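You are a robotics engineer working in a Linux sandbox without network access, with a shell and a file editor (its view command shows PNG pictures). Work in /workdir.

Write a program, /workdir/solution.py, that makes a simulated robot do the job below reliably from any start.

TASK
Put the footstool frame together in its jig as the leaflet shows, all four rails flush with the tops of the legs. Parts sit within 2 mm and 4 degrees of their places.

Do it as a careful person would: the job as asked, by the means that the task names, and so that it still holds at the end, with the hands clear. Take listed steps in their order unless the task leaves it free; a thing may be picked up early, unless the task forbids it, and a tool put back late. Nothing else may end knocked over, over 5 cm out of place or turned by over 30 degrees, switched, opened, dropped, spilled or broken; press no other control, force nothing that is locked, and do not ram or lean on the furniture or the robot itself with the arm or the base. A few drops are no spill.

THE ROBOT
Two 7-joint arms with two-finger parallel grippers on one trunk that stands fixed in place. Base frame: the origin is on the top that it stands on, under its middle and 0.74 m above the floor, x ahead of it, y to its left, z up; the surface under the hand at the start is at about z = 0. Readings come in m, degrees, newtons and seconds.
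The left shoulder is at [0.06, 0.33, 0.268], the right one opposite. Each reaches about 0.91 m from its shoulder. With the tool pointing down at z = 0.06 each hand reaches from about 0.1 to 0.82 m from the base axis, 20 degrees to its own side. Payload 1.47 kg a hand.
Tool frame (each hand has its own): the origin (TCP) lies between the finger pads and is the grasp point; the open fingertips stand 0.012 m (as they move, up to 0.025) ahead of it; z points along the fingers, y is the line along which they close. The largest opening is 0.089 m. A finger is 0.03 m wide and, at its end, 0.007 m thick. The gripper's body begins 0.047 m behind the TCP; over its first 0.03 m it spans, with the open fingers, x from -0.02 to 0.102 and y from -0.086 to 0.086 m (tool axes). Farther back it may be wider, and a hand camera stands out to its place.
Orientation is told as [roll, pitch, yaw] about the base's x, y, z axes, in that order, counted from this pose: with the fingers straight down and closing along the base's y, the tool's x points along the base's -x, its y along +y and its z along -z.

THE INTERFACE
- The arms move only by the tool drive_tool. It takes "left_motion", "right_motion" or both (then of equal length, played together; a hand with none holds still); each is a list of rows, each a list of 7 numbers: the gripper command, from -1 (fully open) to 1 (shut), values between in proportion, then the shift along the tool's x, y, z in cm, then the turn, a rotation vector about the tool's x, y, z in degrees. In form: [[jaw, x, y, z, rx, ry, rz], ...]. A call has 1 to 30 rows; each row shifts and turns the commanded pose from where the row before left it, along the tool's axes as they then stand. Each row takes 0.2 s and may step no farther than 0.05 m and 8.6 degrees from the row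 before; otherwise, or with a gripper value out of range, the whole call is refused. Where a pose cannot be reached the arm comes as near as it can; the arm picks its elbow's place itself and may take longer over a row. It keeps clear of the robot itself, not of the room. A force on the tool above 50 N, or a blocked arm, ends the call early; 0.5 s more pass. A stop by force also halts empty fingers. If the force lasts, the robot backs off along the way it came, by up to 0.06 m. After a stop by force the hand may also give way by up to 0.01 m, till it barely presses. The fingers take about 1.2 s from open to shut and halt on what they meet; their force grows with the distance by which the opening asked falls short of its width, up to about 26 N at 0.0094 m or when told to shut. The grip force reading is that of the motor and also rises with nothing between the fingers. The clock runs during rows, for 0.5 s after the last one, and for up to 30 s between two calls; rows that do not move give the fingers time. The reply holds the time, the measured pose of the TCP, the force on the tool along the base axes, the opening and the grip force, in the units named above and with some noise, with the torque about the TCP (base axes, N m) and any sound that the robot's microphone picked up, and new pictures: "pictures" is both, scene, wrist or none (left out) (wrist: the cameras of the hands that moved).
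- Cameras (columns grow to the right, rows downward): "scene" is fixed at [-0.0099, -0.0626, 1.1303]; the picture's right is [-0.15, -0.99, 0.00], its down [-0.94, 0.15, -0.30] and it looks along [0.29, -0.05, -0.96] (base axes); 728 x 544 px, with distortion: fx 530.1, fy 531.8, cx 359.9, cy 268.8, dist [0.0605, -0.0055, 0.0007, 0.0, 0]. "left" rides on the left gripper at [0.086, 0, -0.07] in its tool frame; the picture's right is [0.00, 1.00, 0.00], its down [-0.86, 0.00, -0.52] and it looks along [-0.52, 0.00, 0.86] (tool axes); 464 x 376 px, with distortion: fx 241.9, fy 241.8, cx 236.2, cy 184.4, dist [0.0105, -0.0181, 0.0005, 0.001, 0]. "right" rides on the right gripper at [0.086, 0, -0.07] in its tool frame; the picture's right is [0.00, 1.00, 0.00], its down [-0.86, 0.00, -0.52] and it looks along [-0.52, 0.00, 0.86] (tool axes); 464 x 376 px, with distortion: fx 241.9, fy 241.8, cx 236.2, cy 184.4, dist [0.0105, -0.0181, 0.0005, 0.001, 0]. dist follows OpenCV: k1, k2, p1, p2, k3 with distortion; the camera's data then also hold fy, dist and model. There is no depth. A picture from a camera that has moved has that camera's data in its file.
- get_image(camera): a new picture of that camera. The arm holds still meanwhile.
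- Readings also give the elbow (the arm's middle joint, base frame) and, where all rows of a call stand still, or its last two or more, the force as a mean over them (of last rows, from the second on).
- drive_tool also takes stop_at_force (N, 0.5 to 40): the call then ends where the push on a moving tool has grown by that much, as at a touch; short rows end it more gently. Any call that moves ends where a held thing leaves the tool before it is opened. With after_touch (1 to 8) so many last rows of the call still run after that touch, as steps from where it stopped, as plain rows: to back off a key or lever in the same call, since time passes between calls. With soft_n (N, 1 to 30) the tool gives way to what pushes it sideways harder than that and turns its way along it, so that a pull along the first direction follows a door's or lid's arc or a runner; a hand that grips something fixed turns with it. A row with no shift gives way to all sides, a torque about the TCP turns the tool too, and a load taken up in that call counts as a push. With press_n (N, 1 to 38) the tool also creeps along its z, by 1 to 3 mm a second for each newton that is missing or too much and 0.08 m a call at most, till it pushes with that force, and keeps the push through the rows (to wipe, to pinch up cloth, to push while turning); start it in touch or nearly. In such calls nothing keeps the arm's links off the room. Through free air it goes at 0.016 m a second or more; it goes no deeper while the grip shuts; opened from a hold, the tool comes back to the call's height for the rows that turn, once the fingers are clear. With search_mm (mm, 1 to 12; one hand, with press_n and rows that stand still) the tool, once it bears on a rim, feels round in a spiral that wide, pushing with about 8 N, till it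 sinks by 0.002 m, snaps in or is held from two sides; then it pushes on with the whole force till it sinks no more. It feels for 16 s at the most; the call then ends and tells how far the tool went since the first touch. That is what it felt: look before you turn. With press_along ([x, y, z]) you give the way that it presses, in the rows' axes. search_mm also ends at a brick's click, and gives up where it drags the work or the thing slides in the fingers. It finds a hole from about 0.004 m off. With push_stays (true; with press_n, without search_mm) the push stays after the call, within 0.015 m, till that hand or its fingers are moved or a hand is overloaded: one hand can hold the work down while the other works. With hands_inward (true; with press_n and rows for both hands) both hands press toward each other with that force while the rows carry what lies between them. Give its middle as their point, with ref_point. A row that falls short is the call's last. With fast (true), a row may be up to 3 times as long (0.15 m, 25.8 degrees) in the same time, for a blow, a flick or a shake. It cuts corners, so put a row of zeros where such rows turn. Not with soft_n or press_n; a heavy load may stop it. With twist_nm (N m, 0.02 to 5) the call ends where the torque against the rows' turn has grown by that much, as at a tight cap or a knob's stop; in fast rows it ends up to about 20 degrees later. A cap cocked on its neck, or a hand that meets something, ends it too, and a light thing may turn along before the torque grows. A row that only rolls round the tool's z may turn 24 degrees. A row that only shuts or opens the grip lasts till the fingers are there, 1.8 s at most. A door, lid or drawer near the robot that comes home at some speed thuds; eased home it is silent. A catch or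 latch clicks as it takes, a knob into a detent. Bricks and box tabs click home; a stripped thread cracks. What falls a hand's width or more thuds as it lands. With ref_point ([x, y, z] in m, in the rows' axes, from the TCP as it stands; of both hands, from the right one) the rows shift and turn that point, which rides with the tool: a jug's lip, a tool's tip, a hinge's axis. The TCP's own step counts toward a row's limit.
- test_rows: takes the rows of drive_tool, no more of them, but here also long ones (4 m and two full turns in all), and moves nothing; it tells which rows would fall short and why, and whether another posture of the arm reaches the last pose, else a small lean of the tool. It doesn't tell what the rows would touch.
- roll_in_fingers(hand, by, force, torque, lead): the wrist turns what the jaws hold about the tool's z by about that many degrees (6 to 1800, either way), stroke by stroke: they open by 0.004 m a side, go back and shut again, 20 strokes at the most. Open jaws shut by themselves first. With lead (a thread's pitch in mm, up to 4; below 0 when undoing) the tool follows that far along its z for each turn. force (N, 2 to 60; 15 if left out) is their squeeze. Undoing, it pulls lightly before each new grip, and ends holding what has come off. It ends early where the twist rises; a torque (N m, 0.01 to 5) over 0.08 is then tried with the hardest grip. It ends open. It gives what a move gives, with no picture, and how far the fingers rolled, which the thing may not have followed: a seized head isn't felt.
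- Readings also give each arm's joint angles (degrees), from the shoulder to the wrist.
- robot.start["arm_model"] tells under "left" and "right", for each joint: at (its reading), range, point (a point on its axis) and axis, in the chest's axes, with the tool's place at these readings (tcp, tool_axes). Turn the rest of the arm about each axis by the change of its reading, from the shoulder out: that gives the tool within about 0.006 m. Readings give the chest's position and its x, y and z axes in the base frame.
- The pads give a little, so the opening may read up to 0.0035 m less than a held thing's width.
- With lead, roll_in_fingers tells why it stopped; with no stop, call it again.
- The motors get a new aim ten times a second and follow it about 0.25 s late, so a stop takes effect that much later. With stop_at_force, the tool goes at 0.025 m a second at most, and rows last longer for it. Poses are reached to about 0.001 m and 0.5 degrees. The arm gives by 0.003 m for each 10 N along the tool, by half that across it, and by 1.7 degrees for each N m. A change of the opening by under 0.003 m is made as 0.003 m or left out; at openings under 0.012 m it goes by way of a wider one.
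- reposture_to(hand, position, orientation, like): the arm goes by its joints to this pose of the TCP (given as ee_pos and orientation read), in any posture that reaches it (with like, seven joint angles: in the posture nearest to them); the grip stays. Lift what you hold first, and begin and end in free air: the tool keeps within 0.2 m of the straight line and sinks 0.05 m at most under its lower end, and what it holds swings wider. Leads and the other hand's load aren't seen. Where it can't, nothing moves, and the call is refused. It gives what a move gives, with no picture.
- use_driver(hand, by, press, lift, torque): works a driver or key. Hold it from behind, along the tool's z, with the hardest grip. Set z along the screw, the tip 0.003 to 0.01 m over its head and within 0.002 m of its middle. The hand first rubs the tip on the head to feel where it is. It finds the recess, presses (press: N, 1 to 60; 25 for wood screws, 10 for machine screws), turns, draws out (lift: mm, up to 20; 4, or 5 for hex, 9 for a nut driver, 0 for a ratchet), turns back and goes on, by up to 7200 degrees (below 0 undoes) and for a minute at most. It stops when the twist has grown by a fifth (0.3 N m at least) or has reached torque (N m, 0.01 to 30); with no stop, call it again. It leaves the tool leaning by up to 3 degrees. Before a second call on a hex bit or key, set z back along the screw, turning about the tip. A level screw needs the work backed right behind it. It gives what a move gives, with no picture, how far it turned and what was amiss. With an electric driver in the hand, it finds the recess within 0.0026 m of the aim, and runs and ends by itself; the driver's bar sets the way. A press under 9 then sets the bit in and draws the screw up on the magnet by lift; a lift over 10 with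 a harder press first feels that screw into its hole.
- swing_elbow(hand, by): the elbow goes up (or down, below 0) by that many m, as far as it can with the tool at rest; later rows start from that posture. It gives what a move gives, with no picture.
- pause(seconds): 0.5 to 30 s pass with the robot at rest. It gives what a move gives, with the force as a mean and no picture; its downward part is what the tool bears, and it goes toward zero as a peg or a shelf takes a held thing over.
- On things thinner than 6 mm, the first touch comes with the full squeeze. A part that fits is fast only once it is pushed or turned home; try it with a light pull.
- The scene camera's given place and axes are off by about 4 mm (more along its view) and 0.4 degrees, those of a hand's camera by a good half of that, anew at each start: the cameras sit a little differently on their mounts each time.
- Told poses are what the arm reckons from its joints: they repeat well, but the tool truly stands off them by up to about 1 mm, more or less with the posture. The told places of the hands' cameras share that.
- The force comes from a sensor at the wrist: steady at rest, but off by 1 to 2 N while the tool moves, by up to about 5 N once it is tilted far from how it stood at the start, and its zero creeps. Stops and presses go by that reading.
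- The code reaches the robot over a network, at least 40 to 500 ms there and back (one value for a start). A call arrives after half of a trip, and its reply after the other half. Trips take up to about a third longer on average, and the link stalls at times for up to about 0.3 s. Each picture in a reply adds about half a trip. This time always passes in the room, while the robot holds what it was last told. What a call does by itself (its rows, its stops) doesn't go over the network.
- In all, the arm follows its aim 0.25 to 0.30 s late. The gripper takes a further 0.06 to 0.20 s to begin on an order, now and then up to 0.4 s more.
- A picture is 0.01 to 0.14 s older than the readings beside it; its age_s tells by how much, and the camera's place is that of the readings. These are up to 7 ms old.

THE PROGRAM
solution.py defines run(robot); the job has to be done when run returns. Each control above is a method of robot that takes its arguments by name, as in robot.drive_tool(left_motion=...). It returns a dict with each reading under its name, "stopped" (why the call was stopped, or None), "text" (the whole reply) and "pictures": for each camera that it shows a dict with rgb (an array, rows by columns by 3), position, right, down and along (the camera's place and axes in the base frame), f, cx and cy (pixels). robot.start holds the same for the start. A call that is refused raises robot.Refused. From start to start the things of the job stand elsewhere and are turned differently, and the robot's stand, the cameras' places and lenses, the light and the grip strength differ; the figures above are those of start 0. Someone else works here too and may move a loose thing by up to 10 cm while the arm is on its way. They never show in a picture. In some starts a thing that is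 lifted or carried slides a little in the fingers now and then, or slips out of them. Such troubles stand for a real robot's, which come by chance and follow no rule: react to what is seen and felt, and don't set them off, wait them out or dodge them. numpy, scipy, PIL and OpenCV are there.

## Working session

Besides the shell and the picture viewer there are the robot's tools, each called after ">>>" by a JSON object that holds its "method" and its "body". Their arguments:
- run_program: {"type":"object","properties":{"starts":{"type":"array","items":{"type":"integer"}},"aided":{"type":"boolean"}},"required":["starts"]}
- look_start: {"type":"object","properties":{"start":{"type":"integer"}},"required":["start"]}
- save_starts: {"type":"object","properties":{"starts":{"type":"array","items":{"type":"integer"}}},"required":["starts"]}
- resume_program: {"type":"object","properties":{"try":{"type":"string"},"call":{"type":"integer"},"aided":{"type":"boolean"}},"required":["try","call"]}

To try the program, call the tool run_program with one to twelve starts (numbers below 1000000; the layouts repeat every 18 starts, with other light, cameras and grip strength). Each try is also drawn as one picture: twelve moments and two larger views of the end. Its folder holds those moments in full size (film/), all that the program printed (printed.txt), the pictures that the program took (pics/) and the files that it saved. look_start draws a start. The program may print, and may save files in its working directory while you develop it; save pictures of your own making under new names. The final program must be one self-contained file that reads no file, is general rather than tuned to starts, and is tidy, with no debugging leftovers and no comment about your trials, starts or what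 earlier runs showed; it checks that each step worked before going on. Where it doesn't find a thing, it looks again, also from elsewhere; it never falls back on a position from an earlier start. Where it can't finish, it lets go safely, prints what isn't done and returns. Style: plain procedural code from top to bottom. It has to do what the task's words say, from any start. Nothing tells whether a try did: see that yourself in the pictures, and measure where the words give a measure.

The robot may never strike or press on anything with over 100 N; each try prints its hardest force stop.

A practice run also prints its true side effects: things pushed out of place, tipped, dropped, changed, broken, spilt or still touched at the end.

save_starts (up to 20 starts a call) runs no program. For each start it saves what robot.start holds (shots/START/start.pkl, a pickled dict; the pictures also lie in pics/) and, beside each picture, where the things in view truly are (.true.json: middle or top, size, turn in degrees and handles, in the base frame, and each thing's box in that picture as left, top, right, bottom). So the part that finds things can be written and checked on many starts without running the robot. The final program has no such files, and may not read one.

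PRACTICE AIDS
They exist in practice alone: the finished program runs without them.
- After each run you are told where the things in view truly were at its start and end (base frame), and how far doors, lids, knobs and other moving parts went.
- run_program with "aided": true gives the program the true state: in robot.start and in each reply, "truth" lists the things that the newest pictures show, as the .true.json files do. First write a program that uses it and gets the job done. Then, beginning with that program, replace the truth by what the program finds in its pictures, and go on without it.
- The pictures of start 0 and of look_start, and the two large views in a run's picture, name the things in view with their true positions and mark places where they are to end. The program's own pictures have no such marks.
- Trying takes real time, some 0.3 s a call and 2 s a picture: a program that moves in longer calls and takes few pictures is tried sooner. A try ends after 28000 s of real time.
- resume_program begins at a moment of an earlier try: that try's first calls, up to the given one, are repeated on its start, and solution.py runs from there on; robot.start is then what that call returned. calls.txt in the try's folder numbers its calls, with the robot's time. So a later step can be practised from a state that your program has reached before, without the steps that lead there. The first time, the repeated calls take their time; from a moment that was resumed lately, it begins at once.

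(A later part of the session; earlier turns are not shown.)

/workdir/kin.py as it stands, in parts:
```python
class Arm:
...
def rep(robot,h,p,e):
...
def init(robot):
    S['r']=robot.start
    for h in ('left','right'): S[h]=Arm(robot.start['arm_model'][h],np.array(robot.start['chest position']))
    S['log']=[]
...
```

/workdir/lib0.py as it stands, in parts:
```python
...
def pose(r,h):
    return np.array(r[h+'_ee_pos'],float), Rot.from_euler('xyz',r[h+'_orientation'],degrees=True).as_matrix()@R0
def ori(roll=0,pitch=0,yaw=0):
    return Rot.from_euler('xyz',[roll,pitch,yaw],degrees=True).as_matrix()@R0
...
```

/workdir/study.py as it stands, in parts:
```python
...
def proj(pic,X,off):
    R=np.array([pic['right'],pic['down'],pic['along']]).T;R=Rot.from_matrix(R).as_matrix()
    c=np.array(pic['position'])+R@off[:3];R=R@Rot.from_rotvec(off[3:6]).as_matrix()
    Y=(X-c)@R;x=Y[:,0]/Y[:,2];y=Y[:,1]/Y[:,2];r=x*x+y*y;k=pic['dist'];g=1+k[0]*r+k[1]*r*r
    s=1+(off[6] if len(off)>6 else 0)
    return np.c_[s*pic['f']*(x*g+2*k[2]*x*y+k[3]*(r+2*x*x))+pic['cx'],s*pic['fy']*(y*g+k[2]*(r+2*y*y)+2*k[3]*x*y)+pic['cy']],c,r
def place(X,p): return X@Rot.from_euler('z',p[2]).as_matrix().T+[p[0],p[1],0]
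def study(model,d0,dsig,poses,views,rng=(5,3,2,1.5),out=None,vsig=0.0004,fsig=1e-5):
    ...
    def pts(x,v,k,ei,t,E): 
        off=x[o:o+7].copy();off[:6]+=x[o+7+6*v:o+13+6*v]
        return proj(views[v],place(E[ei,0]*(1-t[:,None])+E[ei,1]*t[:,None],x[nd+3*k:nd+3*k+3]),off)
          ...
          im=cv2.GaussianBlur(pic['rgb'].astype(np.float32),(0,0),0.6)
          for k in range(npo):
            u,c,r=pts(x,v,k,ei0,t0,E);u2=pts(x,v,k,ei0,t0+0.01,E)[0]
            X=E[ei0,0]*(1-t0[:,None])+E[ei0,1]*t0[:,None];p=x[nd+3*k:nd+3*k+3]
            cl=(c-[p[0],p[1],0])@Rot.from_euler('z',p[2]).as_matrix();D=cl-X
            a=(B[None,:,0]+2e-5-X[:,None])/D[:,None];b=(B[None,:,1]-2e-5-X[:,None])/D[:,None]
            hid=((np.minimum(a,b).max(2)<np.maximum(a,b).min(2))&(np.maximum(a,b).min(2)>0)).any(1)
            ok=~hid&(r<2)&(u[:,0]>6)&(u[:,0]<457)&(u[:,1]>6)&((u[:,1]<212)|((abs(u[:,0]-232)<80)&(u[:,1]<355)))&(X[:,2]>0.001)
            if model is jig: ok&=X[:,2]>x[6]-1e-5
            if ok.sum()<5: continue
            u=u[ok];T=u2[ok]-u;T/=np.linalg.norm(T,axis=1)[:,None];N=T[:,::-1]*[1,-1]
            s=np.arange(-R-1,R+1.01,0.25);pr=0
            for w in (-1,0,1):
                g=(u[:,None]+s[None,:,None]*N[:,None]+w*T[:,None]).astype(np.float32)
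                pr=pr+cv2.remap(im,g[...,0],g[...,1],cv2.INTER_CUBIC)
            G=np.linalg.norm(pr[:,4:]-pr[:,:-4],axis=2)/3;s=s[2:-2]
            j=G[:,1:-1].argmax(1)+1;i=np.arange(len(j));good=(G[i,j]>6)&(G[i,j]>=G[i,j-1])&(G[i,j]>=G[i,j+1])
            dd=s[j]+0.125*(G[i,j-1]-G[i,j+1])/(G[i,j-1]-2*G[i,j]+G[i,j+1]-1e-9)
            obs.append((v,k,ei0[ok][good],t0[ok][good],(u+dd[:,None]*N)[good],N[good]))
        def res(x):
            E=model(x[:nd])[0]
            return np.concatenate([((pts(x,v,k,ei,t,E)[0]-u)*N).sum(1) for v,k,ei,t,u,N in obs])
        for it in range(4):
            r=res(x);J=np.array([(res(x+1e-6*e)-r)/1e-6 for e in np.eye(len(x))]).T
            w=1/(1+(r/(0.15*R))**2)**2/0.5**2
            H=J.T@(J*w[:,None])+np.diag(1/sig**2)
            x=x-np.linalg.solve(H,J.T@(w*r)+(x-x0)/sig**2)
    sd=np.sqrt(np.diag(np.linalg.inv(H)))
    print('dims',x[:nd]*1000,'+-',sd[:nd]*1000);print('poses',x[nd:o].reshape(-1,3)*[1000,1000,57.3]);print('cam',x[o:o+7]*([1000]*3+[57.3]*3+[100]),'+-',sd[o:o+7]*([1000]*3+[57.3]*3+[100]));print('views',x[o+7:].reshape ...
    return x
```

```bash
cd /workdir; python3 - <<'EOF'
s=open('study.py').read()
s=s.replace("ok&=X[:,2]>x[6]-1e-5","ok&=X[:,2]>x[5]-1e-5")
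s=s.replace("            G=np.linalg.norm(pr[:,4:]-pr[:,:-4],axis=2)/3;s=s[2:-2]\n","""            G=np.linalg.norm(pr[:,4:]-pr[:,:-4],axis=2)/3;s=s[2:-2]
            if model is jig:
                Xo=X[ok];d=(E[ei0,1]-E[ei0,0])[ok];d/=np.linalg.norm(d,axis=1)[:,None];side=np.cross(d,[0,0,1.]);Q=Xo+side*0.001-[0,0,0.0005]
                ins=((Q[:,None]>=B[None,:,0])&(Q[:,None]<=B[None,:,1])).all(2).any(1);side[~ins]*=-1
                off=x[o:o+7].copy();off[:6]+=x[o+7+6*v:o+13+6*v]
                sg=np.sign(((proj(pic,place(Xo+side*0.001,p),off)[0]-u)*N).sum(1))
                G=G*((pr[:,4:]-pr[:,:-4]).sum(2)*sg[:,None]>0)
""")
s=s.replace("    return x\n","""    if out:
        ims=[cv2.resize(p['rgb'][...,::-1],None,fx=2,fy=2,interpolation=cv2.INTER_CUBIC) for p in views]
        for v,k,ei,t,u,N in obs:
            for q in pts(x,v,k,ei,t,E)[0]: cv2.circle(ims[v],tuple(((q+0.5)*2-0.5).round().astype(int)),1,(0,0,255),-1)
        cv2.imwrite(out,np.vstack([np.hstack(ims[:2]),np.hstack(ims[-2:])]))
    return x
""")
open('study.py','w').write(s)
EOF
cat > s1.py <<'EOF'
from study import *
L=pickle.load(open('runs/004_start0/log.pkl','rb'))
V=[p for t,h,p,r in L if t in('jig','pocket')]
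study(jig,[0.24,0.30,0.075,0.105,0.041,0.025,0.01],[0.01]*7,[[0.327,-0.014,0]],V,rng=(6,4,3,2,1.5),out='tmp/a.png')
study(jig,[0.24,0.30,0.075,0.105,0.041,0.025,0.01],[0.01]*7,[[0.327,-0.014,0]],V,rng=(6,4,3,2,1.5),fsig=0.01)
def load(f):
    p=json.load(open(f[:-3]+'json'));p['rgb']=cv2.imread(f)[...,::-1].copy();return p
V=[load(f'runs/002_start0/pics/{i:03d}_left.png') for i in (3,6,8,12,11,13,15,16)]
study(jig,[0.24,0.30,0.075,0.105,0.041,0.025,0.01],[1e-6]*4+[0.01]*3,[[0.327,-0.014,0]],V,rng=(6,4,3,2,1.5))
EOF
python3 s1.py
```

```text
dims [242.758 304.395  75.982 105.031  41.589  25.153  10.   ] +- [ 0.564  0.807  0.19   0.232  0.177  0.665 10.   ]
poses [[329.342 -14.595  -0.007]]
cam [-0.04   0.669 -2.874 -0.233  0.118 -0.023  0.   ] +- [0.327 0.409 0.874 0.055 0.06  0.116 0.001]
views [[ 0.431  0.407 -0.425 -0.035  0.023  0.031]
 [ 0.207  0.397  0.471 -0.031  0.016  0.013]
 [ 0.059 -0.385 -0.259  0.028  0.01  -0.009]
 [ 0.086 -0.28  -0.168  0.026  0.007 -0.005]
 [ 0.094 -0.026  0.037 -0.001  0.009  0.   ]
 [-0.161  0.015  0.08  -0.003 -0.013 -0.003]
 [-0.318  0.505 -0.219 -0.034 -0.019 -0.034]
 [-0.298 -0.321  0.628  0.028 -0.027  0.013]
 [-0.002 -0.334 -0.152  0.013  0.    -0.001]
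 [-0.153  0.09   0.002 -0.003 -0.005 -0.003]
 [ 0.053 -0.055 -0.044  0.002  0.003 -0.003]]
med res 0.06951553651315459 1128
dims [242.898 304.419  76.014 105.02   41.633  25.315  10.   ] +- [ 0.598  0.872  0.203  0.24   0.18   0.708 10.   ]
poses [[329.208 -14.681   0.003]]
cam [-0.257  0.717 -2.939 -0.218  0.124 -0.027 -0.118] +- [0.33  0.425 1.115 0.056 0.06  0.12  0.346]
views [[ 0.439  0.422 -0.444 -0.037  0.024  0.029]
 [ 0.265  0.345  0.568 -0.028  0.023  0.015]
 [ 0.03  -0.376 -0.25   0.027  0.007 -0.006]
 [-0.02  -0.316 -0.201  0.029 -0.001 -0.002]
 [ 0.155  0.03  -0.044 -0.004  0.014 -0.   ]
 [-0.107 -0.008  0.045 -0.001 -0.009 -0.002]
 [-0.456  0.447 -0.274 -0.028 -0.03  -0.035]
 [-0.242 -0.235  0.697  0.022 -0.024  0.008]
 [-0.005 -0.318 -0.146  0.012  0.    -0.001]
 [-0.064  0.109  0.027 -0.004 -0.002 -0.002]
 [ 0.002 -0.087 -0.03   0.003  0.001 -0.003]]
med res 0.07248780422827389 1134
dims [240.    300.     75.    105.     39.601  24.31   10.   ] +- [ 0.001  0.001  0.001  0.001  0.28   1.108 10.   ]
poses [[331.784 -11.54   -0.149]]
cam [ 1.739  2.687  2.516 -0.221  0.179  0.092 -0.   ] +- [1.042 1.306 0.921 0.134 0.097 0.078 0.001]
views [[ 0.041 -0.046  0.003  0.002  0.005 -0.014]
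 [ 0.058 -0.083  0.025  0.002 -0.001  0.023]
 [-0.332  0.124  0.026 -0.005 -0.009 -0.014]
 [-0.249 -0.118  0.037  0.006 -0.007  0.004]
 [ 0.188  0.095  0.075 -0.007  0.013  0.021]
 [ 0.123  0.139 -0.423 -0.013 -0.015 -0.02 ]
 [ 0.184 -0.046  0.136  0.002  0.019  0.001]
 [ 0.018 -0.017  0.166  0.004  0.003  0.002]]
med res 0.0962691660887022 717
```

View /workdir/tmp/a.png

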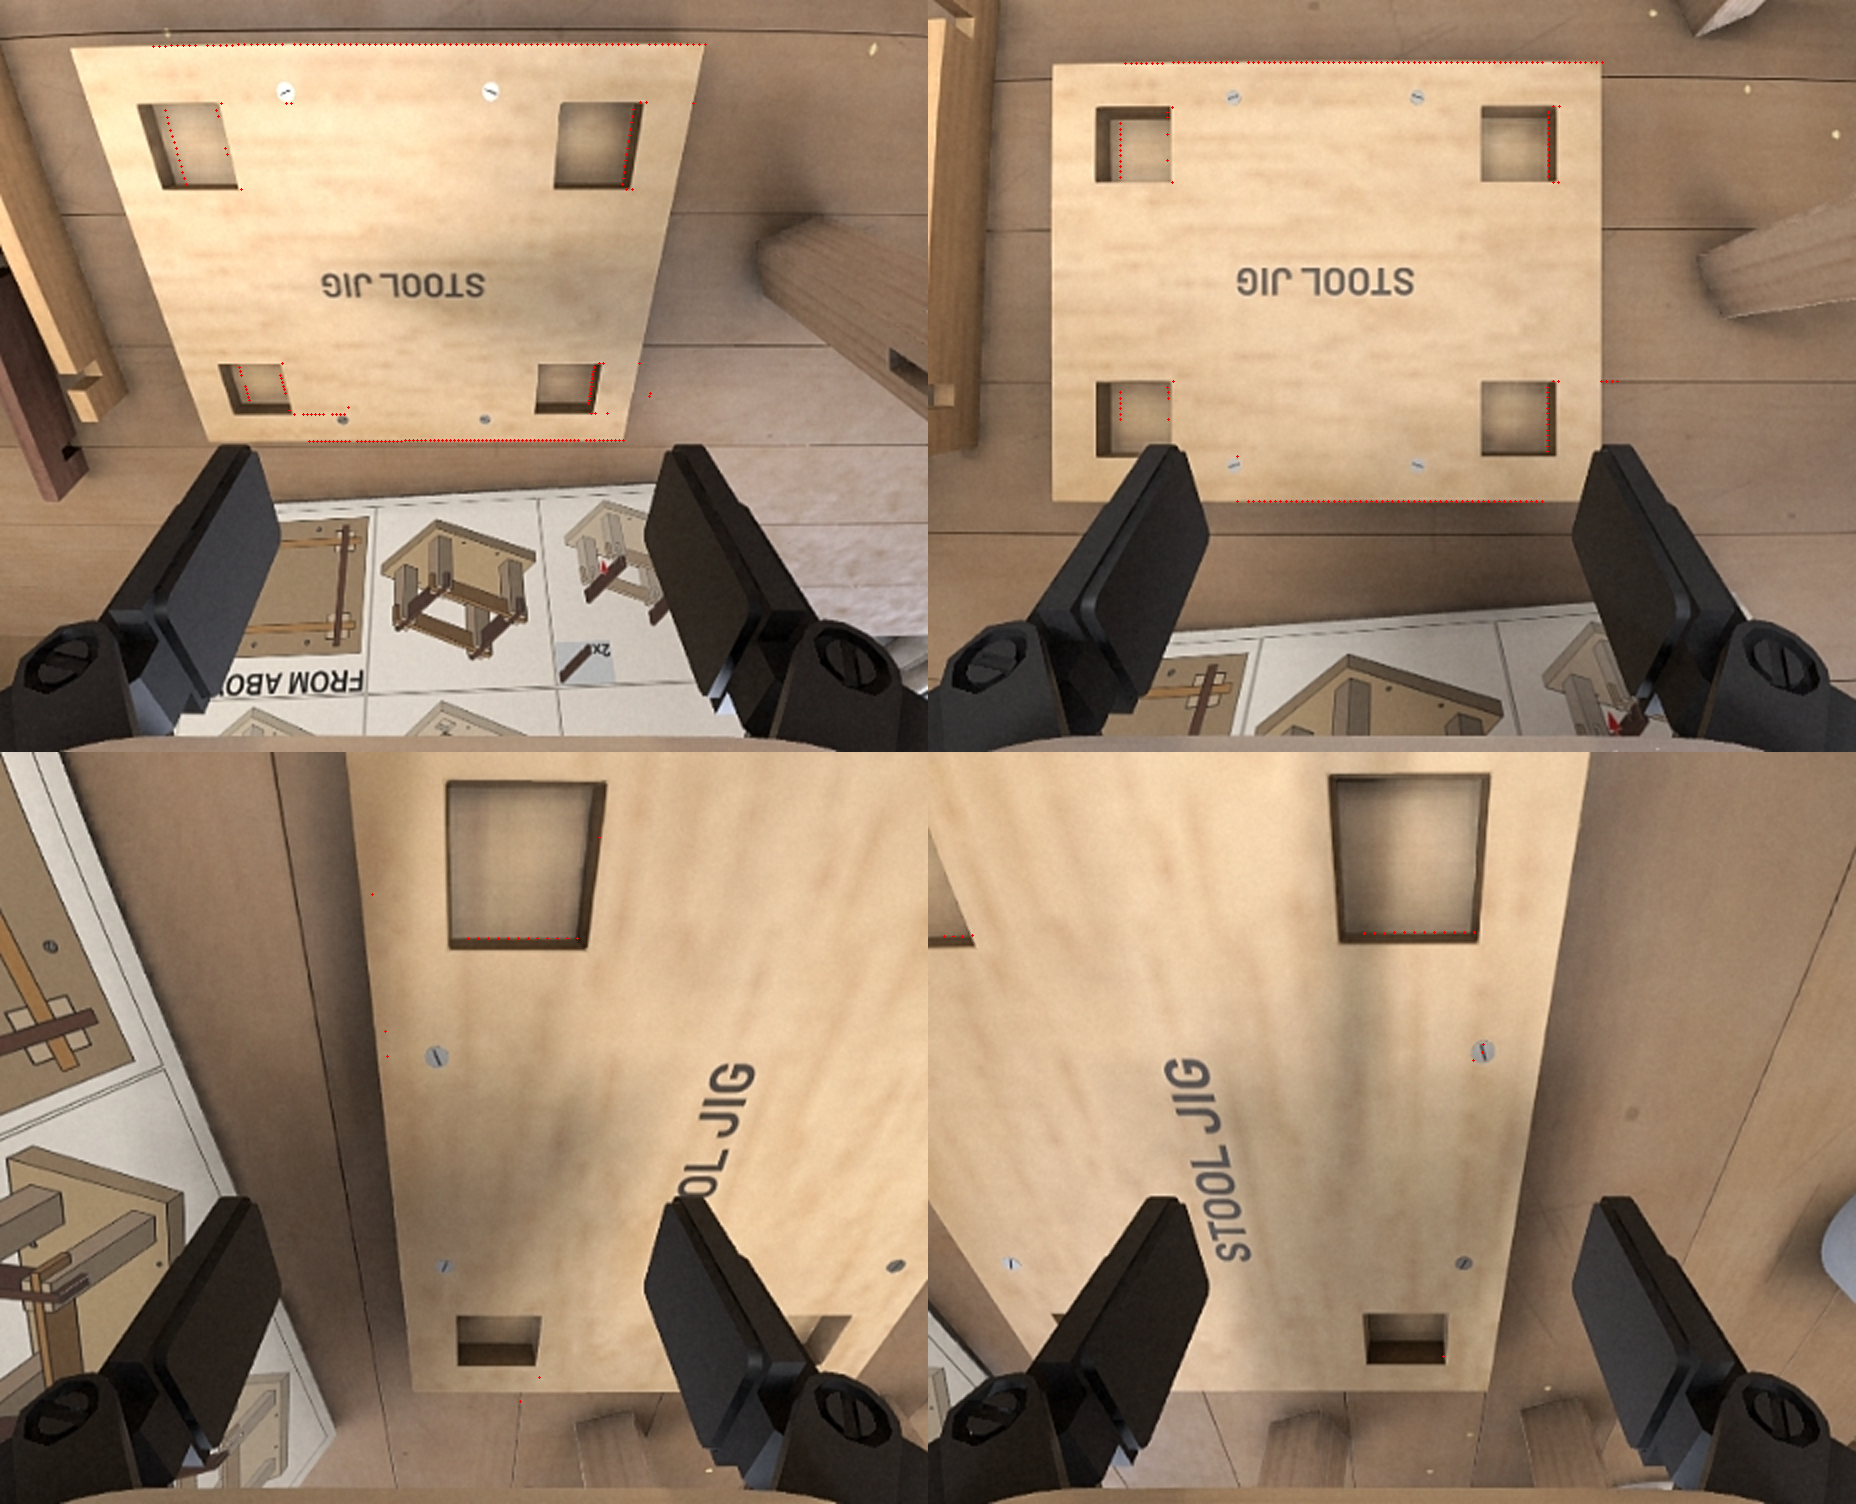

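```bash
cd /workdir; sed -i 's/0.327,-0.014,0/0.327,-0.054,0/g' s1.py; python3 s1.py
```

```text
dims [239.481 299.521  74.94  104.92   41.278  24.919  10.   ] +- [ 0.368  0.46   0.115  0.161  0.072  0.529 10.   ]
poses [[330.805 -49.971  -0.057]]
cam [ 2.426  2.021  1.715 -0.214  0.168  0.051  0.   ] +- [0.177 0.242 0.632 0.023 0.032 0.068 0.001]
views [[ 0.141 -0.171 -0.034 -0.009  0.017  0.029]
 [-0.159  0.205 -0.125  0.003 -0.012  0.022]
 [ 0.183  0.052 -0.052 -0.02   0.021 -0.012]
 [ 0.092  0.062  0.042 -0.007  0.009  0.029]
 [-0.138  0.065  0.21   0.002 -0.015 -0.003]
 [ 0.157 -0.131 -0.085  0.022 -0.001 -0.016]
 [-0.172  0.133 -0.009 -0.007 -0.011 -0.032]
 [ 0.199 -0.086 -0.06   0.033 -0.008 -0.004]
 [-0.208 -0.105  0.009  0.003 -0.008  0.008]
 [ 0.004 -0.061  0.037 -0.022  0.01  -0.01 ]
 [-0.056  0.073  0.098 -0.008  0.005 -0.009]]
med res 0.06463007618665381 4277
dims [239.453 299.483  74.93  104.907  41.27   24.903  10.   ] +- [ 0.382  0.48   0.12   0.168  0.074  0.529 10.   ]
poses [[330.806 -49.969  -0.057]]
cam [ 2.43   2.     1.627 -0.217  0.168  0.052  0.052] +- [0.177 0.251 0.662 0.026 0.032 0.068 0.132]
views [[ 0.139 -0.173 -0.037 -0.01   0.017  0.029]
 [-0.162  0.206 -0.128  0.004 -0.013  0.021]
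 [ 0.179  0.037 -0.066 -0.02   0.02  -0.012]
 [ 0.091  0.06   0.04  -0.007  0.009  0.029]
 [-0.138  0.065  0.205  0.002 -0.014 -0.004]
 [ 0.157 -0.13  -0.088  0.022 -0.001 -0.016]
 [-0.167  0.135 -0.022 -0.007 -0.011 -0.033]
 [ 0.199 -0.08  -0.061  0.034 -0.008 -0.005]
 [-0.201 -0.118  0.033  0.003 -0.008  0.008]
 [ 0.02  -0.044  0.022 -0.019  0.01  -0.009]
 [-0.073  0.077  0.132 -0.012  0.005 -0.008]]
med res 0.06449664851088217 4277
dims [240.    300.     75.    105.     41.335  24.047  10.   ] +- [ 0.001  0.001  0.001  0.001  0.057  0.798 10.   ]
poses [[331.145 -50.609   0.032]]
cam [ 1.771  1.928  2.003 -0.185  0.227  0.004  0.   ] +- [0.807 0.686 0.718 0.05  0.06  0.06  0.001]
views [[ 0.053 -0.051 -0.212 -0.007  0.003 -0.016]
 [-0.347 -0.034  0.072 -0.008 -0.009 -0.023]
 [-0.077  0.308 -0.045 -0.015 -0.007  0.018]
 [-0.375 -0.148  0.112  0.012 -0.013 -0.001]
 [ 0.054  0.207  0.149 -0.012  0.013  0.016]
 [ 0.475  0.143 -0.302 -0.009  0.012 -0.014]
 [ 0.035 -0.227  0.165  0.014  0.003  0.018]
 [ 0.213 -0.163  0.097  0.017  0.008  0.003]]
med res 0.09244279962124183 1543
```

```bash
cd /workdir; cat lib0.py kin.py > solution.py; cat >> solution.py <<'EOF'
def run(robot):
    init(robot)
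    rep(robot,'right',[0.35,-0.45,0.3],[0,0,-90])
    out=[]
    rng=np.random.default_rng(0)
    for p,e in (([0.33,0.055,0.25],[0,0,90]),([0.4,-0.1,0.25],[0,0,143.3])):
        rep(robot,'left',p,e)
        seq=[[0,0,0,0,0,0]]
        for ax,st in ((0,0.025),(1,0.025),(2,0.025),(3,0.1),(5,0.1)):
            for sg,n in ((1,12),(-1,12)):
                for i in range(n):
                    row=[0]*6;row[ax]=sg*st;seq.append(row)
        for i in range(20): seq.append(list(rng.uniform(-0.5,0.5,3))+[0,0,0])
        for i in range(12): seq.append([0,0,0.31,0,0,0])
        for i in range(12): seq.append([0,0,0]+list(rng.uniform(-1,1,3)))
        log=[]
        for row in seq:
            r=robot.drive_tool(left_motion=[[-1]+[float(x) for x in row]])
            log.append((row,r['left_ee_pos'],r['left_orientation'],r['left_joint angles']))
        out.append((p,e,log))
    pickle.dump(out,open('log.pkl','wb'))
EOF
cat > s1.py <<'EOF'
import study
from study import *
s=open('study.py').read().replace("ok&=X[:,2]>x[5]-1e-5","ok&=(X[:,2]>x[5]-1e-5)|(abs(X[:,2]-x[6])<1e-6)").replace("G=G*((pr[:,4:]-pr[:,:-4]).sum(2)*sg[:,None]>0)","G=G*((pr[:,4:]-pr[:,:-4]).sum(2)*(sg*np.where(Xo[:,2]>0.02,1,0))[:,None]>=0)")
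exec(s)
L=pickle.load(open('runs/004_start0/log.pkl','rb'))
V=[p for t,h,p,r in L if t in('jig','pocket')]
for fl in (0.008,0.012):
  study(jig,[0.24,0.30,0.075,0.105,0.0413,0.025,fl],[1e-6]*4+[0.01,1e-6,0.01],[[0.3308,-0.05,0]],V,rng=(3,2,1.5,1))
EOF
python3 s1.py | grep dims
```

```text
dims [240.    300.     75.    105.     41.375  25.     10.894] +- [0.001 0.001 0.001 0.001 0.055 0.001 0.128]
dims [240.    300.     75.    105.     41.302  25.     11.201] +- [0.001 0.001 0.001 0.001 0.058 0.001 0.124]
```

>>> {"method": "run_program", "body": {"starts": [0]}}

```text
start 0: the program ran to its end; ended at 288 s after 333 calls; force stops 0; side effects: none; picture: runs/005_start0/film.png
truly, at the start (base frame, m): slotted leg middle [0.321, 0.193, 0.075], turned 25.0 degrees; slotted leg middle [0.153, 0.176, 0.075], turned -66.0 degrees; slotted leg middle [0.362, 0.371, 0.075], turned 124.0 degrees; slotted leg middle [0.237, 0.368, 0.075], turned -40.0 degrees; long oak rail middle [0.287, -0.263, 0.018], turned -2.0 degrees; short walnut rail middle [0.395, -0.315, 0.018], turned 171.0 degrees; long oak rail middle [0.36, -0.545, 0.018], turned 179.0 degrees; short walnut rail middle [0.249, -0.406, 0.018], turned -167.0 degrees; footstool leaflet middle [0.62, -0.015, 0.133], turned -86.0 degrees
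truly, at the end (base frame, m): slotted leg middle [0.321, 0.193, 0.075], turned 25.0 degrees; slotted leg middle [0.153, 0.176, 0.075], turned -66.0 degrees; slotted leg middle [0.362, 0.371, 0.075], turned 124.0 degrees; slotted leg middle [0.237, 0.368, 0.075], turned -40.0 degrees; long oak rail middle [0.287, -0.263, 0.018], turned -2.0 degrees; short walnut rail middle [0.395, -0.315, 0.018], turned 171.0 degrees; long oak rail middle [0.36, -0.545, 0.018], turned 179.0 degrees; short walnut rail middle [0.249, -0.406, 0.018], turned -167.0 degrees; footstool leaflet middle [0.62, -0.015, 0.133], turned -86.0 degrees
rep right [ 0.35 -0.45  0.3 ] [0, 0, -90] [ -22.5  -32.5    0.   134.7    0.    77.8 -112.5] -> [0.3497, -0.4499, 0.2998] [0.0, 0.1, -89.9] [-23.8, -32.5, 0.9, 134.7, 0.6, 77.9, -113.2] None dt 2.7
rep left [0.33  0.055 0.25 ] [0, 0, 90] [ 4.560e+01 -1.700e+01 -1.000e-01  1.307e+02 -0.000e+00  6.630e+01
 -4.440e+01] -> [0.3301, 0.055, 0.2497] [0.0, 0.0, 90.1] [42.3, -17.0, 2.9, 130.8, 0.9, 66.2, -45.2] None dt 2.9
rep left [ 0.4  -0.1   0.25] [0, 0, 143.3] [51.7 14.4  0.  95.2 -0.  70.4 15. ] -> [0.3996, -0.1003, 0.2494] [0.0, -0.3, 143.5] [51.3, 14.6, 0.5, 94.9, 0.0, 70.7, 15.2] None dt 142.1
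```

```bash
cd /workdir; cat > s2.py <<'EOF'
exec(open('lib0.py').read())
np.set_printoptions(precision=2,suppress=True,linewidth=200)
from PIL import Image,ImageDraw
out=pickle.load(open('runs/005_start0/log.pkl','rb'))
im=Image.new('RGB',(1700,1200),'white');d=ImageDraw.Draw(im)
for k,(p,e,log) in enumerate(out):
    P=np.array(p,float);R=ori(*e);P0=P.copy();Rr=R.copy();C=[];M=[]
    for row,pp,ee,q in log:
        P=P+R@np.array(row[:3])/100;R=R@Rot.from_rotvec(np.radians(row[3:])).as_matrix()
        C.append(np.r_[Rr.T@(P-P0)*1000,np.degrees(Rot.from_matrix(Rr.T@R).as_rotvec())])
        M.append(np.r_[Rr.T@(pp-P0)*1000,np.degrees(Rot.from_matrix(Rr.T@ori(*ee)).as_rotvec())])
    C=np.array(C);M=np.array(M)
    print('err sd',(M-C).std(0),'mean',(M-C).mean(0),'max',abs(M-C).max(0))
    for j in range(6):
        y0=k*600+j*100+50;sc=[25,25,25,60,60,60][j]
        d.line([(0,y0),(1700,y0)],fill='gray');d.text((0,y0-20),'xyzabc'[j],fill='black')
        d.line([(10*i+10,y0-sc*(M[i,j]-C[i,j])) for i in range(len(C))],fill='red')
        d.line([(10*i+10,y0-sc*0.4*np.clip(C[i,j],-4,4)) for i in range(len(C))],fill='blue')
    if k==1:
      for i in list(range(0,26))+list(range(145,153)): print(C[i],M[i],log[i][1],log[i][3])
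im.save('tmp/a.png')
EOF
python3 s2.py
```

```text
err sd [0.31 0.27 0.3  0.08 0.05 0.07] mean [ 0.01 -0.08  0.01 -0.    0.02  0.04] max [1.   1.   1.   0.3  0.25 0.3 ]
err sd [0.3  0.27 0.29 0.08 0.11 0.09] mean [-0.19 -0.04  0.05  0.   -0.16 -0.08] max [1.   0.87 1.05 0.4  0.3  0.32]
[0. 0. 0. 0. 0. 0.] [-0.34  0.38  0.2  -0.   -0.2  -0.1 ] [0.3995, -0.1001, 0.2498] [51.2, 14.5, 0.5, 95.1, 0.0, 70.6, 15.1]
[ 0.25 -0.    0.    0.    0.    0.  ] [ 0.58 -0.06  0.1  -0.   -0.2  -0.1 ] [0.4005, -0.1003, 0.2499] [51.2, 14.6, 0.5, 94.9, 0.0, 70.7, 15.0]
[ 0.5 -0.   0.   0.   0.   0. ] [ 0.5  0.   0.1 -0.  -0.2 -0.1] [0.4004, -0.1003, 0.2499] [51.2, 14.6, 0.5, 94.9, 0.0, 70.7, 15.0]
[ 0.75 -0.    0.    0.    0.    0.  ] [ 0.5  0.   0.1 -0.  -0.2 -0.1] [0.4004, -0.1003, 0.2499] [51.2, 14.6, 0.5, 94.9, 0.0, 70.7, 15.0]
[ 1. -0.  0.  0.  0.  0.] [ 0.5  0.   0.1 -0.  -0.2 -0.1] [0.4004, -0.1003, 0.2499] [51.2, 14.6, 0.5, 94.9, 0.0, 70.7, 15.0]
[ 1.25 -0.    0.    0.    0.    0.  ] [ 0.5  0.   0.1 -0.  -0.2 -0.1] [0.4004, -0.1003, 0.2499] [51.2, 14.6, 0.5, 94.9, 0.0, 70.7, 15.0]
[ 1.5 -0.   0.   0.   0.   0. ] [ 0.5  0.   0.1 -0.  -0.2 -0.1] [0.4004, -0.1003, 0.2499] [51.2, 14.6, 0.5, 94.9, 0.0, 70.7, 15.0]
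[ 1.75 -0.    0.    0.    0.    0.  ] [ 1.72 -0.53 -0.1  -0.   -0.2  -0.1 ] [0.4017, -0.1006, 0.2501] [51.1, 14.8, 0.5, 94.7, 0.0, 70.7, 15.0]
[ 2. -0.  0.  0.  0.  0.] [ 1.64 -0.48  0.   -0.   -0.2  -0.1 ] [0.4016, -0.1006, 0.25] [51.1, 14.8, 0.5, 94.7, 0.0, 70.7, 15.0]
[ 2.25 -0.    0.    0.    0.    0.  ] [ 2.18  0.25 -0.1  -0.   -0.2  -0.1 ] [0.4016, -0.1015, 0.2501] [51.2, 14.9, 0.5, 94.5, 0.0, 70.8, 15.0]
[ 2.5 -0.   0.   0.   0.   0. ] [ 2.2   0.11 -0.1  -0.   -0.2  -0.1 ] [0.4017, -0.1014, 0.2501] [51.2, 14.9, 0.5, 94.5, 0.0, 70.8, 15.0]
[ 2.75 -0.    0.    0.    0.    0.  ] [ 2.2   0.11 -0.1  -0.   -0.2  -0.1 ] [0.4017, -0.1014, 0.2501] [51.2, 14.9, 0.5, 94.5, 0.0, 70.8, 15.0]
[ 3. -0.  0.  0.  0.  0.] [ 2.2   0.11 -0.1  -0.   -0.2  -0.1 ] [0.4017, -0.1014, 0.2501] [51.2, 14.9, 0.5, 94.5, 0.0, 70.8, 15.0]
[ 2.75 -0.    0.    0.    0.    0.  ] [ 2.2   0.11 -0.1  -0.   -0.2  -0.1 ] [0.4017, -0.1014, 0.2501] [51.2, 14.9, 0.5, 94.5, 0.0, 70.8, 15.0]
[ 2.5 -0.   0.   0.   0.   0. ] [ 2.2   0.11 -0.1  -0.   -0.2  -0.1 ] [0.4017, -0.1014, 0.2501] [51.2, 14.9, 0.5, 94.5, 0.0, 70.8, 15.0]
[ 2.25 -0.    0.    0.    0.    0.  ] [ 2.2   0.11 -0.1  -0.   -0.2  -0.1 ] [0.4017, -0.1014, 0.2501] [51.2, 14.9, 0.5, 94.5, 0.0, 70.8, 15.0]
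[ 2. -0.  0.  0.  0.  0.] [ 2.2   0.11 -0.1  -0.   -0.2  -0.1 ] [0.4017, -0.1014, 0.2501] [51.2, 14.9, 0.5, 94.5, 0.0, 70.8, 15.0]
[ 1.75 -0.    0.    0.    0.    0.  ] [ 2.2   0.11 -0.1  -0.   -0.2  -0.1 ] [0.4017, -0.1014, 0.2501] [51.2, 14.9, 0.5, 94.5, 0.0, 70.8, 15.0]
[ 1.5 -0.   0.   0.   0.   0. ] [ 2.2   0.11 -0.1  -0.   -0.2  -0.1 ] [0.4017, -0.1014, 0.2501] [51.2, 14.9, 0.5, 94.5, 0.0, 70.8, 15.0]
[ 1.25 -0.    0.    0.    0.    0.  ] [ 0.98  0.64  0.4  -0.   -0.2  -0.1 ] [0.4004, -0.1011, 0.2496] [51.2, 14.7, 0.5, 94.7, 0.0, 70.7, 15.1]
[ 1. -0.  0.  0.  0.  0.] [ 1.12  0.66  0.2  -0.   -0.2  -0.1 ] [0.4005, -0.1012, 0.2498] [51.2, 14.8, 0.5, 94.7, 0.0, 70.7, 15.1]
[ 0.75 -0.    0.    0.    0.    0.  ] [ 0.44 -0.58  0.4  -0.   -0.2  -0.1 ] [0.4007, -0.0998, 0.2496] [51.1, 14.6, 0.5, 94.9, 0.0, 70.6, 15.0]
[ 0.5 -0.   0.   0.   0.   0. ] [ 0.5 -0.5  0.3 -0.  -0.2 -0.1] [0.4007, -0.0999, 0.2497] [51.1, 14.6, 0.5, 94.9, 0.0, 70.7, 15.0]
[ 0.25 -0.    0.    0.    0.    0.  ] [ 0.44 -0.58  0.3  -0.   -0.2  -0.1 ] [0.4007, -0.0998, 0.2497] [51.1, 14.6, 0.5, 94.9, 0.0, 70.7, 15.0]
[0. 0. 0. 0. 0. 0.] [-0.3  0.1  0.2 -0.  -0.2 -0.1] [0.3997, -0.0999, 0.2498] [51.2, 14.5, 0.5, 95.1, 0.0, 70.6, 15.1]
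[0.   0.25 0.   0.   0.   0.  ] [-0.3  0.1  0.2 -0.  -0.2 -0.1] [0.3997, -0.0999, 0.2498] [51.2, 14.5, 0.5, 95.1, 0.0, 70.6, 15.1]
[-0.45 16.86  6.49 -0.    0.   -0.  ] [-0.21 16.62  6.5  -0.   -0.2  -0.1 ] [0.3899, -0.1132, 0.2435] [51.6, 15.6, 1.9, 94.6, -0.4, 70.0, 17.0]
[-0.45 16.86  9.59 -0.    0.   -0.  ] [-0.37 16.74 10.   -0.   -0.3  -0.1 ] [0.3897, -0.1132, 0.24] [51.6, 15.7, 1.9, 95.0, -0.5, 69.5, 17.0]
[-0.45 16.86 12.69 -0.    0.   -0.  ] [-0.19 16.48 13.   -0.   -0.2  -0.1 ] [0.39, -0.1131, 0.237] [51.6, 15.8, 2.0, 95.4, -0.5, 69.0, 17.0]
[-0.45 16.86 15.79 -0.    0.   -0.  ] [ 0.29 16.62 15.8  -0.   -0.2  -0.1 ] [0.3903, -0.1135, 0.2342] [51.6, 15.9, 2.0, 95.8, -0.5, 68.5, 17.0]
[-0.45 16.86 18.89 -0.    0.   -0.  ] [-0.15 16.7  19.3  -0.   -0.2  -0.1 ] [0.3899, -0.1133, 0.2307] [51.6, 16.0, 2.0, 96.2, -0.5, 68.0, 17.1]
[-0.45 16.86 21.99 -0.    0.   -0.  ] [-0.43 16.66 21.8  -0.   -0.2  -0.1 ] [0.3897, -0.1131, 0.2282] [51.5, 16.0, 2.0, 96.5, -0.5, 67.7, 17.1]
[-0.45 16.86 25.09 -0.    0.   -0.  ] [-0.49 16.58 25.2  -0.   -0.3  -0.1 ] [0.3897, -0.113, 0.2248] [51.5, 16.1, 2.0, 96.9, -0.5, 67.2, 17.1]
[-0.45 16.86 28.19 -0.    0.   -0.  ] [-0.03 16.86 28.2  -0.   -0.2  -0.1 ] [0.3899, -0.1135, 0.2218] [51.5, 16.3, 2.1, 97.2, -0.5, 66.7, 17.1]
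```

View /workdir/tmp/a.png

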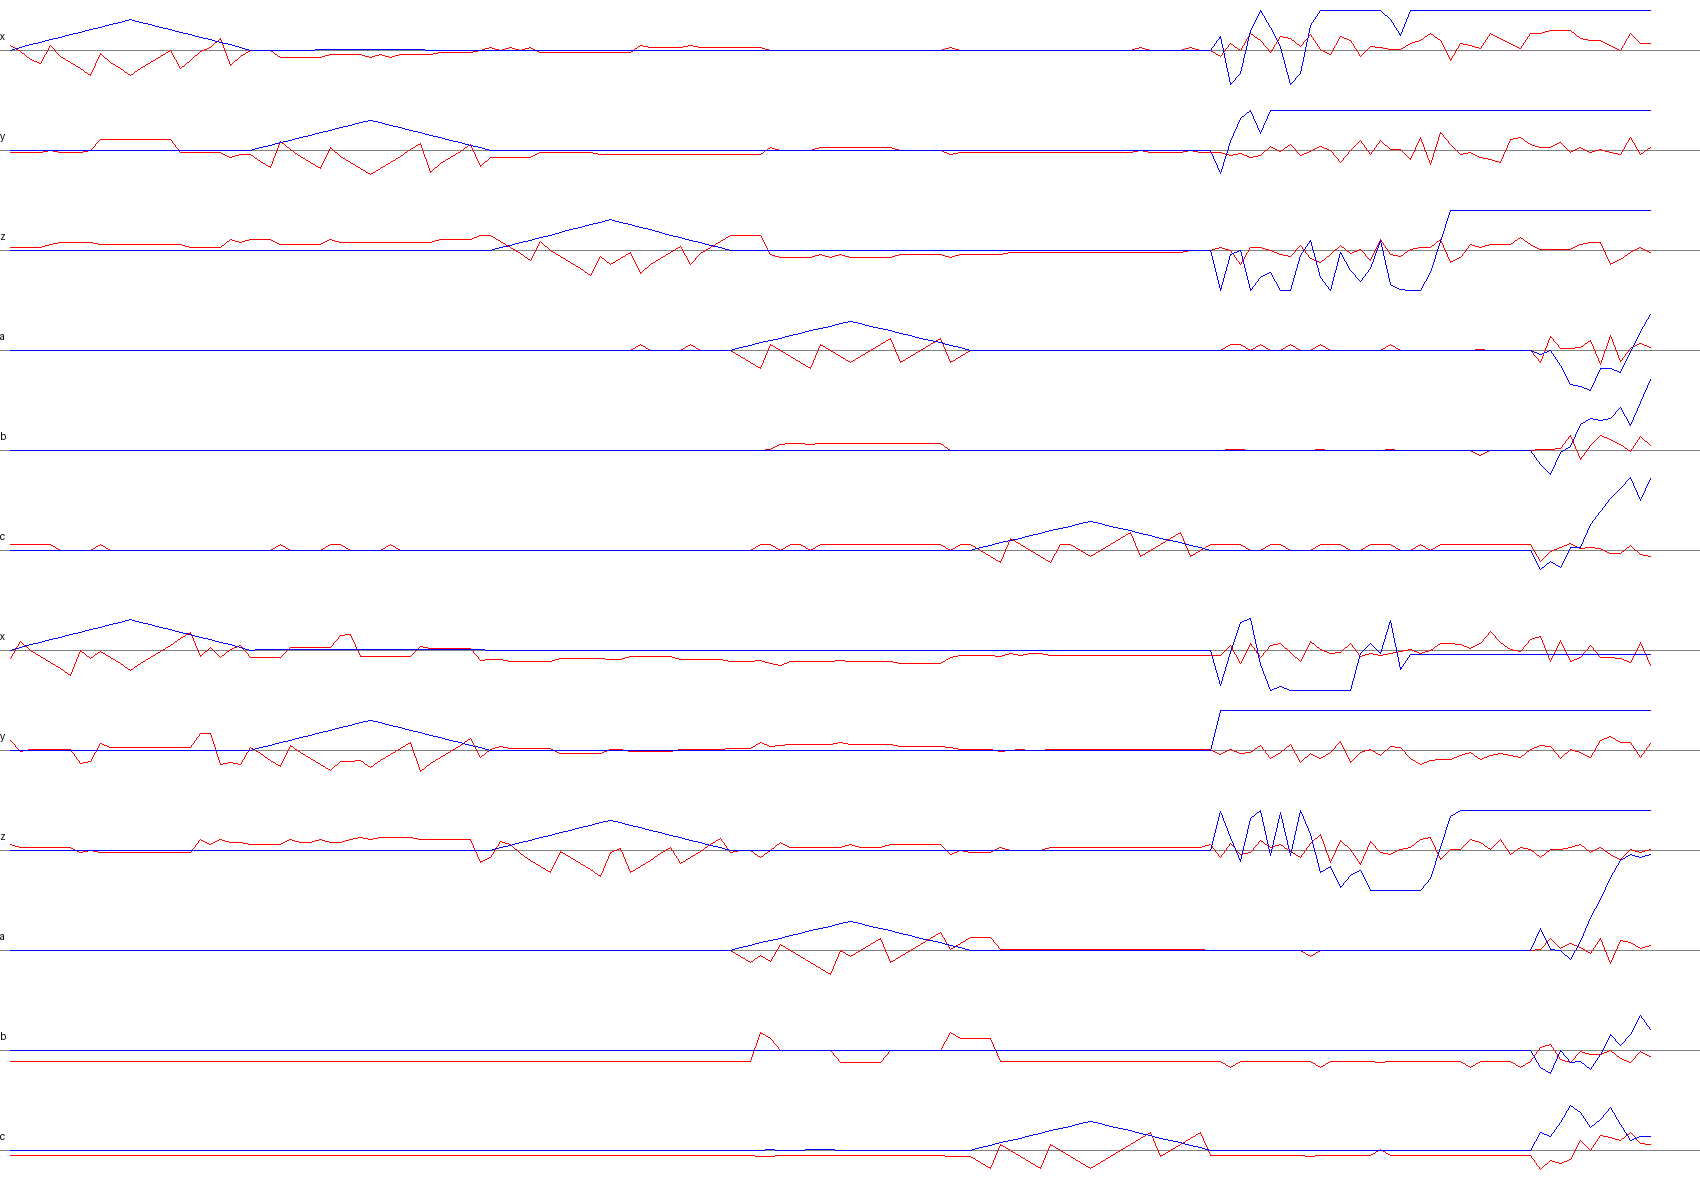

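```bash
cd /workdir; cat > s3.py <<'EOF'
exec(open('lib0.py').read());exec(open('kin.py').read())
from study import proj
L=pickle.load(open('runs/004_start0/log.pkl','rb'))
ims=[]
for t,h,pic,r in L:
    if t!='other': continue
    p,R=pose(r,'left')
    y,z=np.meshgrid(np.arange(-0.11,0.11,0.0005),np.arange(-0.15,0.05,0.0005))
    X=p+np.stack([0*y+0.012,y,z],-1).reshape(-1,3)@R.T
    u=proj(pic,X,np.array([-0.0,0,0,0,0,0]))[0].reshape(y.shape+(2,)).astype(np.float32)
    im=cv2.remap(pic['rgb'][...,::-1].copy(),u[...,0],u[...,1],cv2.INTER_CUBIC)
    for k in range(0,440,40): im[:,k+20]=im[:,k+20]*0.7+(0,0,70)
    for k in range(20,400,40): im[k]=im[k]*0.7+(0,0,70)
    im[300]=(0,0,255);im[:,220]=(0,0,255)
    ims.append(im)
top=np.hstack(ims)
ims=[]
for i in (13,9,7):
    s=pickle.load(open(f'shots/{i}/start.pkl','rb'));pic=s['pictures']['scene'];im=pic['rgb'][...,::-1].copy()
    for h in ('left','right'):
        a=Arm(s['arm_model'][h],np.array(s['chest position']));q=np.radians(s[h+'_joint angles'])
        m=s['arm_model'][h];P=np.array(m['point'])+s['chest position'];A=np.array(m['axis']);p,R=pose(s,h)
        def line(a,b,c):
            u=proj(pic,np.array([a,b]),np.zeros(6))[0].round().astype(int);cv2.line(im,tuple(u[0]),tuple(u[1]),c,1)
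        for j in range(6): line(P[j],P[j+1],(0,0,255))
        line(P[6],p,(0,0,255));line(P[0],P[0]*[1,1,0],(0,0,255))
        for j in (1,3,5): line(P[j],P[j]+0.1*A[j],(0,255,0));line(P[j],P[j]-0.1*A[j],(255,0,0))
        for z,r in ((0,0.065),(0.1,0.05)):
            for k in range(24): line(P[0]*[1,1,0]+[r*np.cos(k*.262),r*np.sin(k*.262),z],P[0]*[1,1,0]+[r*np.cos(k*.262+.262),r*np.sin(k*.262+.262),z],(255,0,255))
    for r in (0.05,):
        for k in range(24): line([r*np.cos(k*.262),r*np.sin(k*.262),0],[r*np.cos(k*.262+.262),r*np.sin(k*.262+.262),0],(255,0,255))
    line([0,0,0],[0,0,0.3],(255,0,255));line([0,0,0.1],[0.1,0,0.1],(255,0,255))
    ims.append(im)
b=np.hstack(ims);top=np.pad(top,((0,0),(0,b.shape[1]-top.shape[1]),(0,0)))
cv2.imwrite('tmp/a.png',np.vstack([top,b]))
EOF
python3 s3.py
```

```text
(no output)
```

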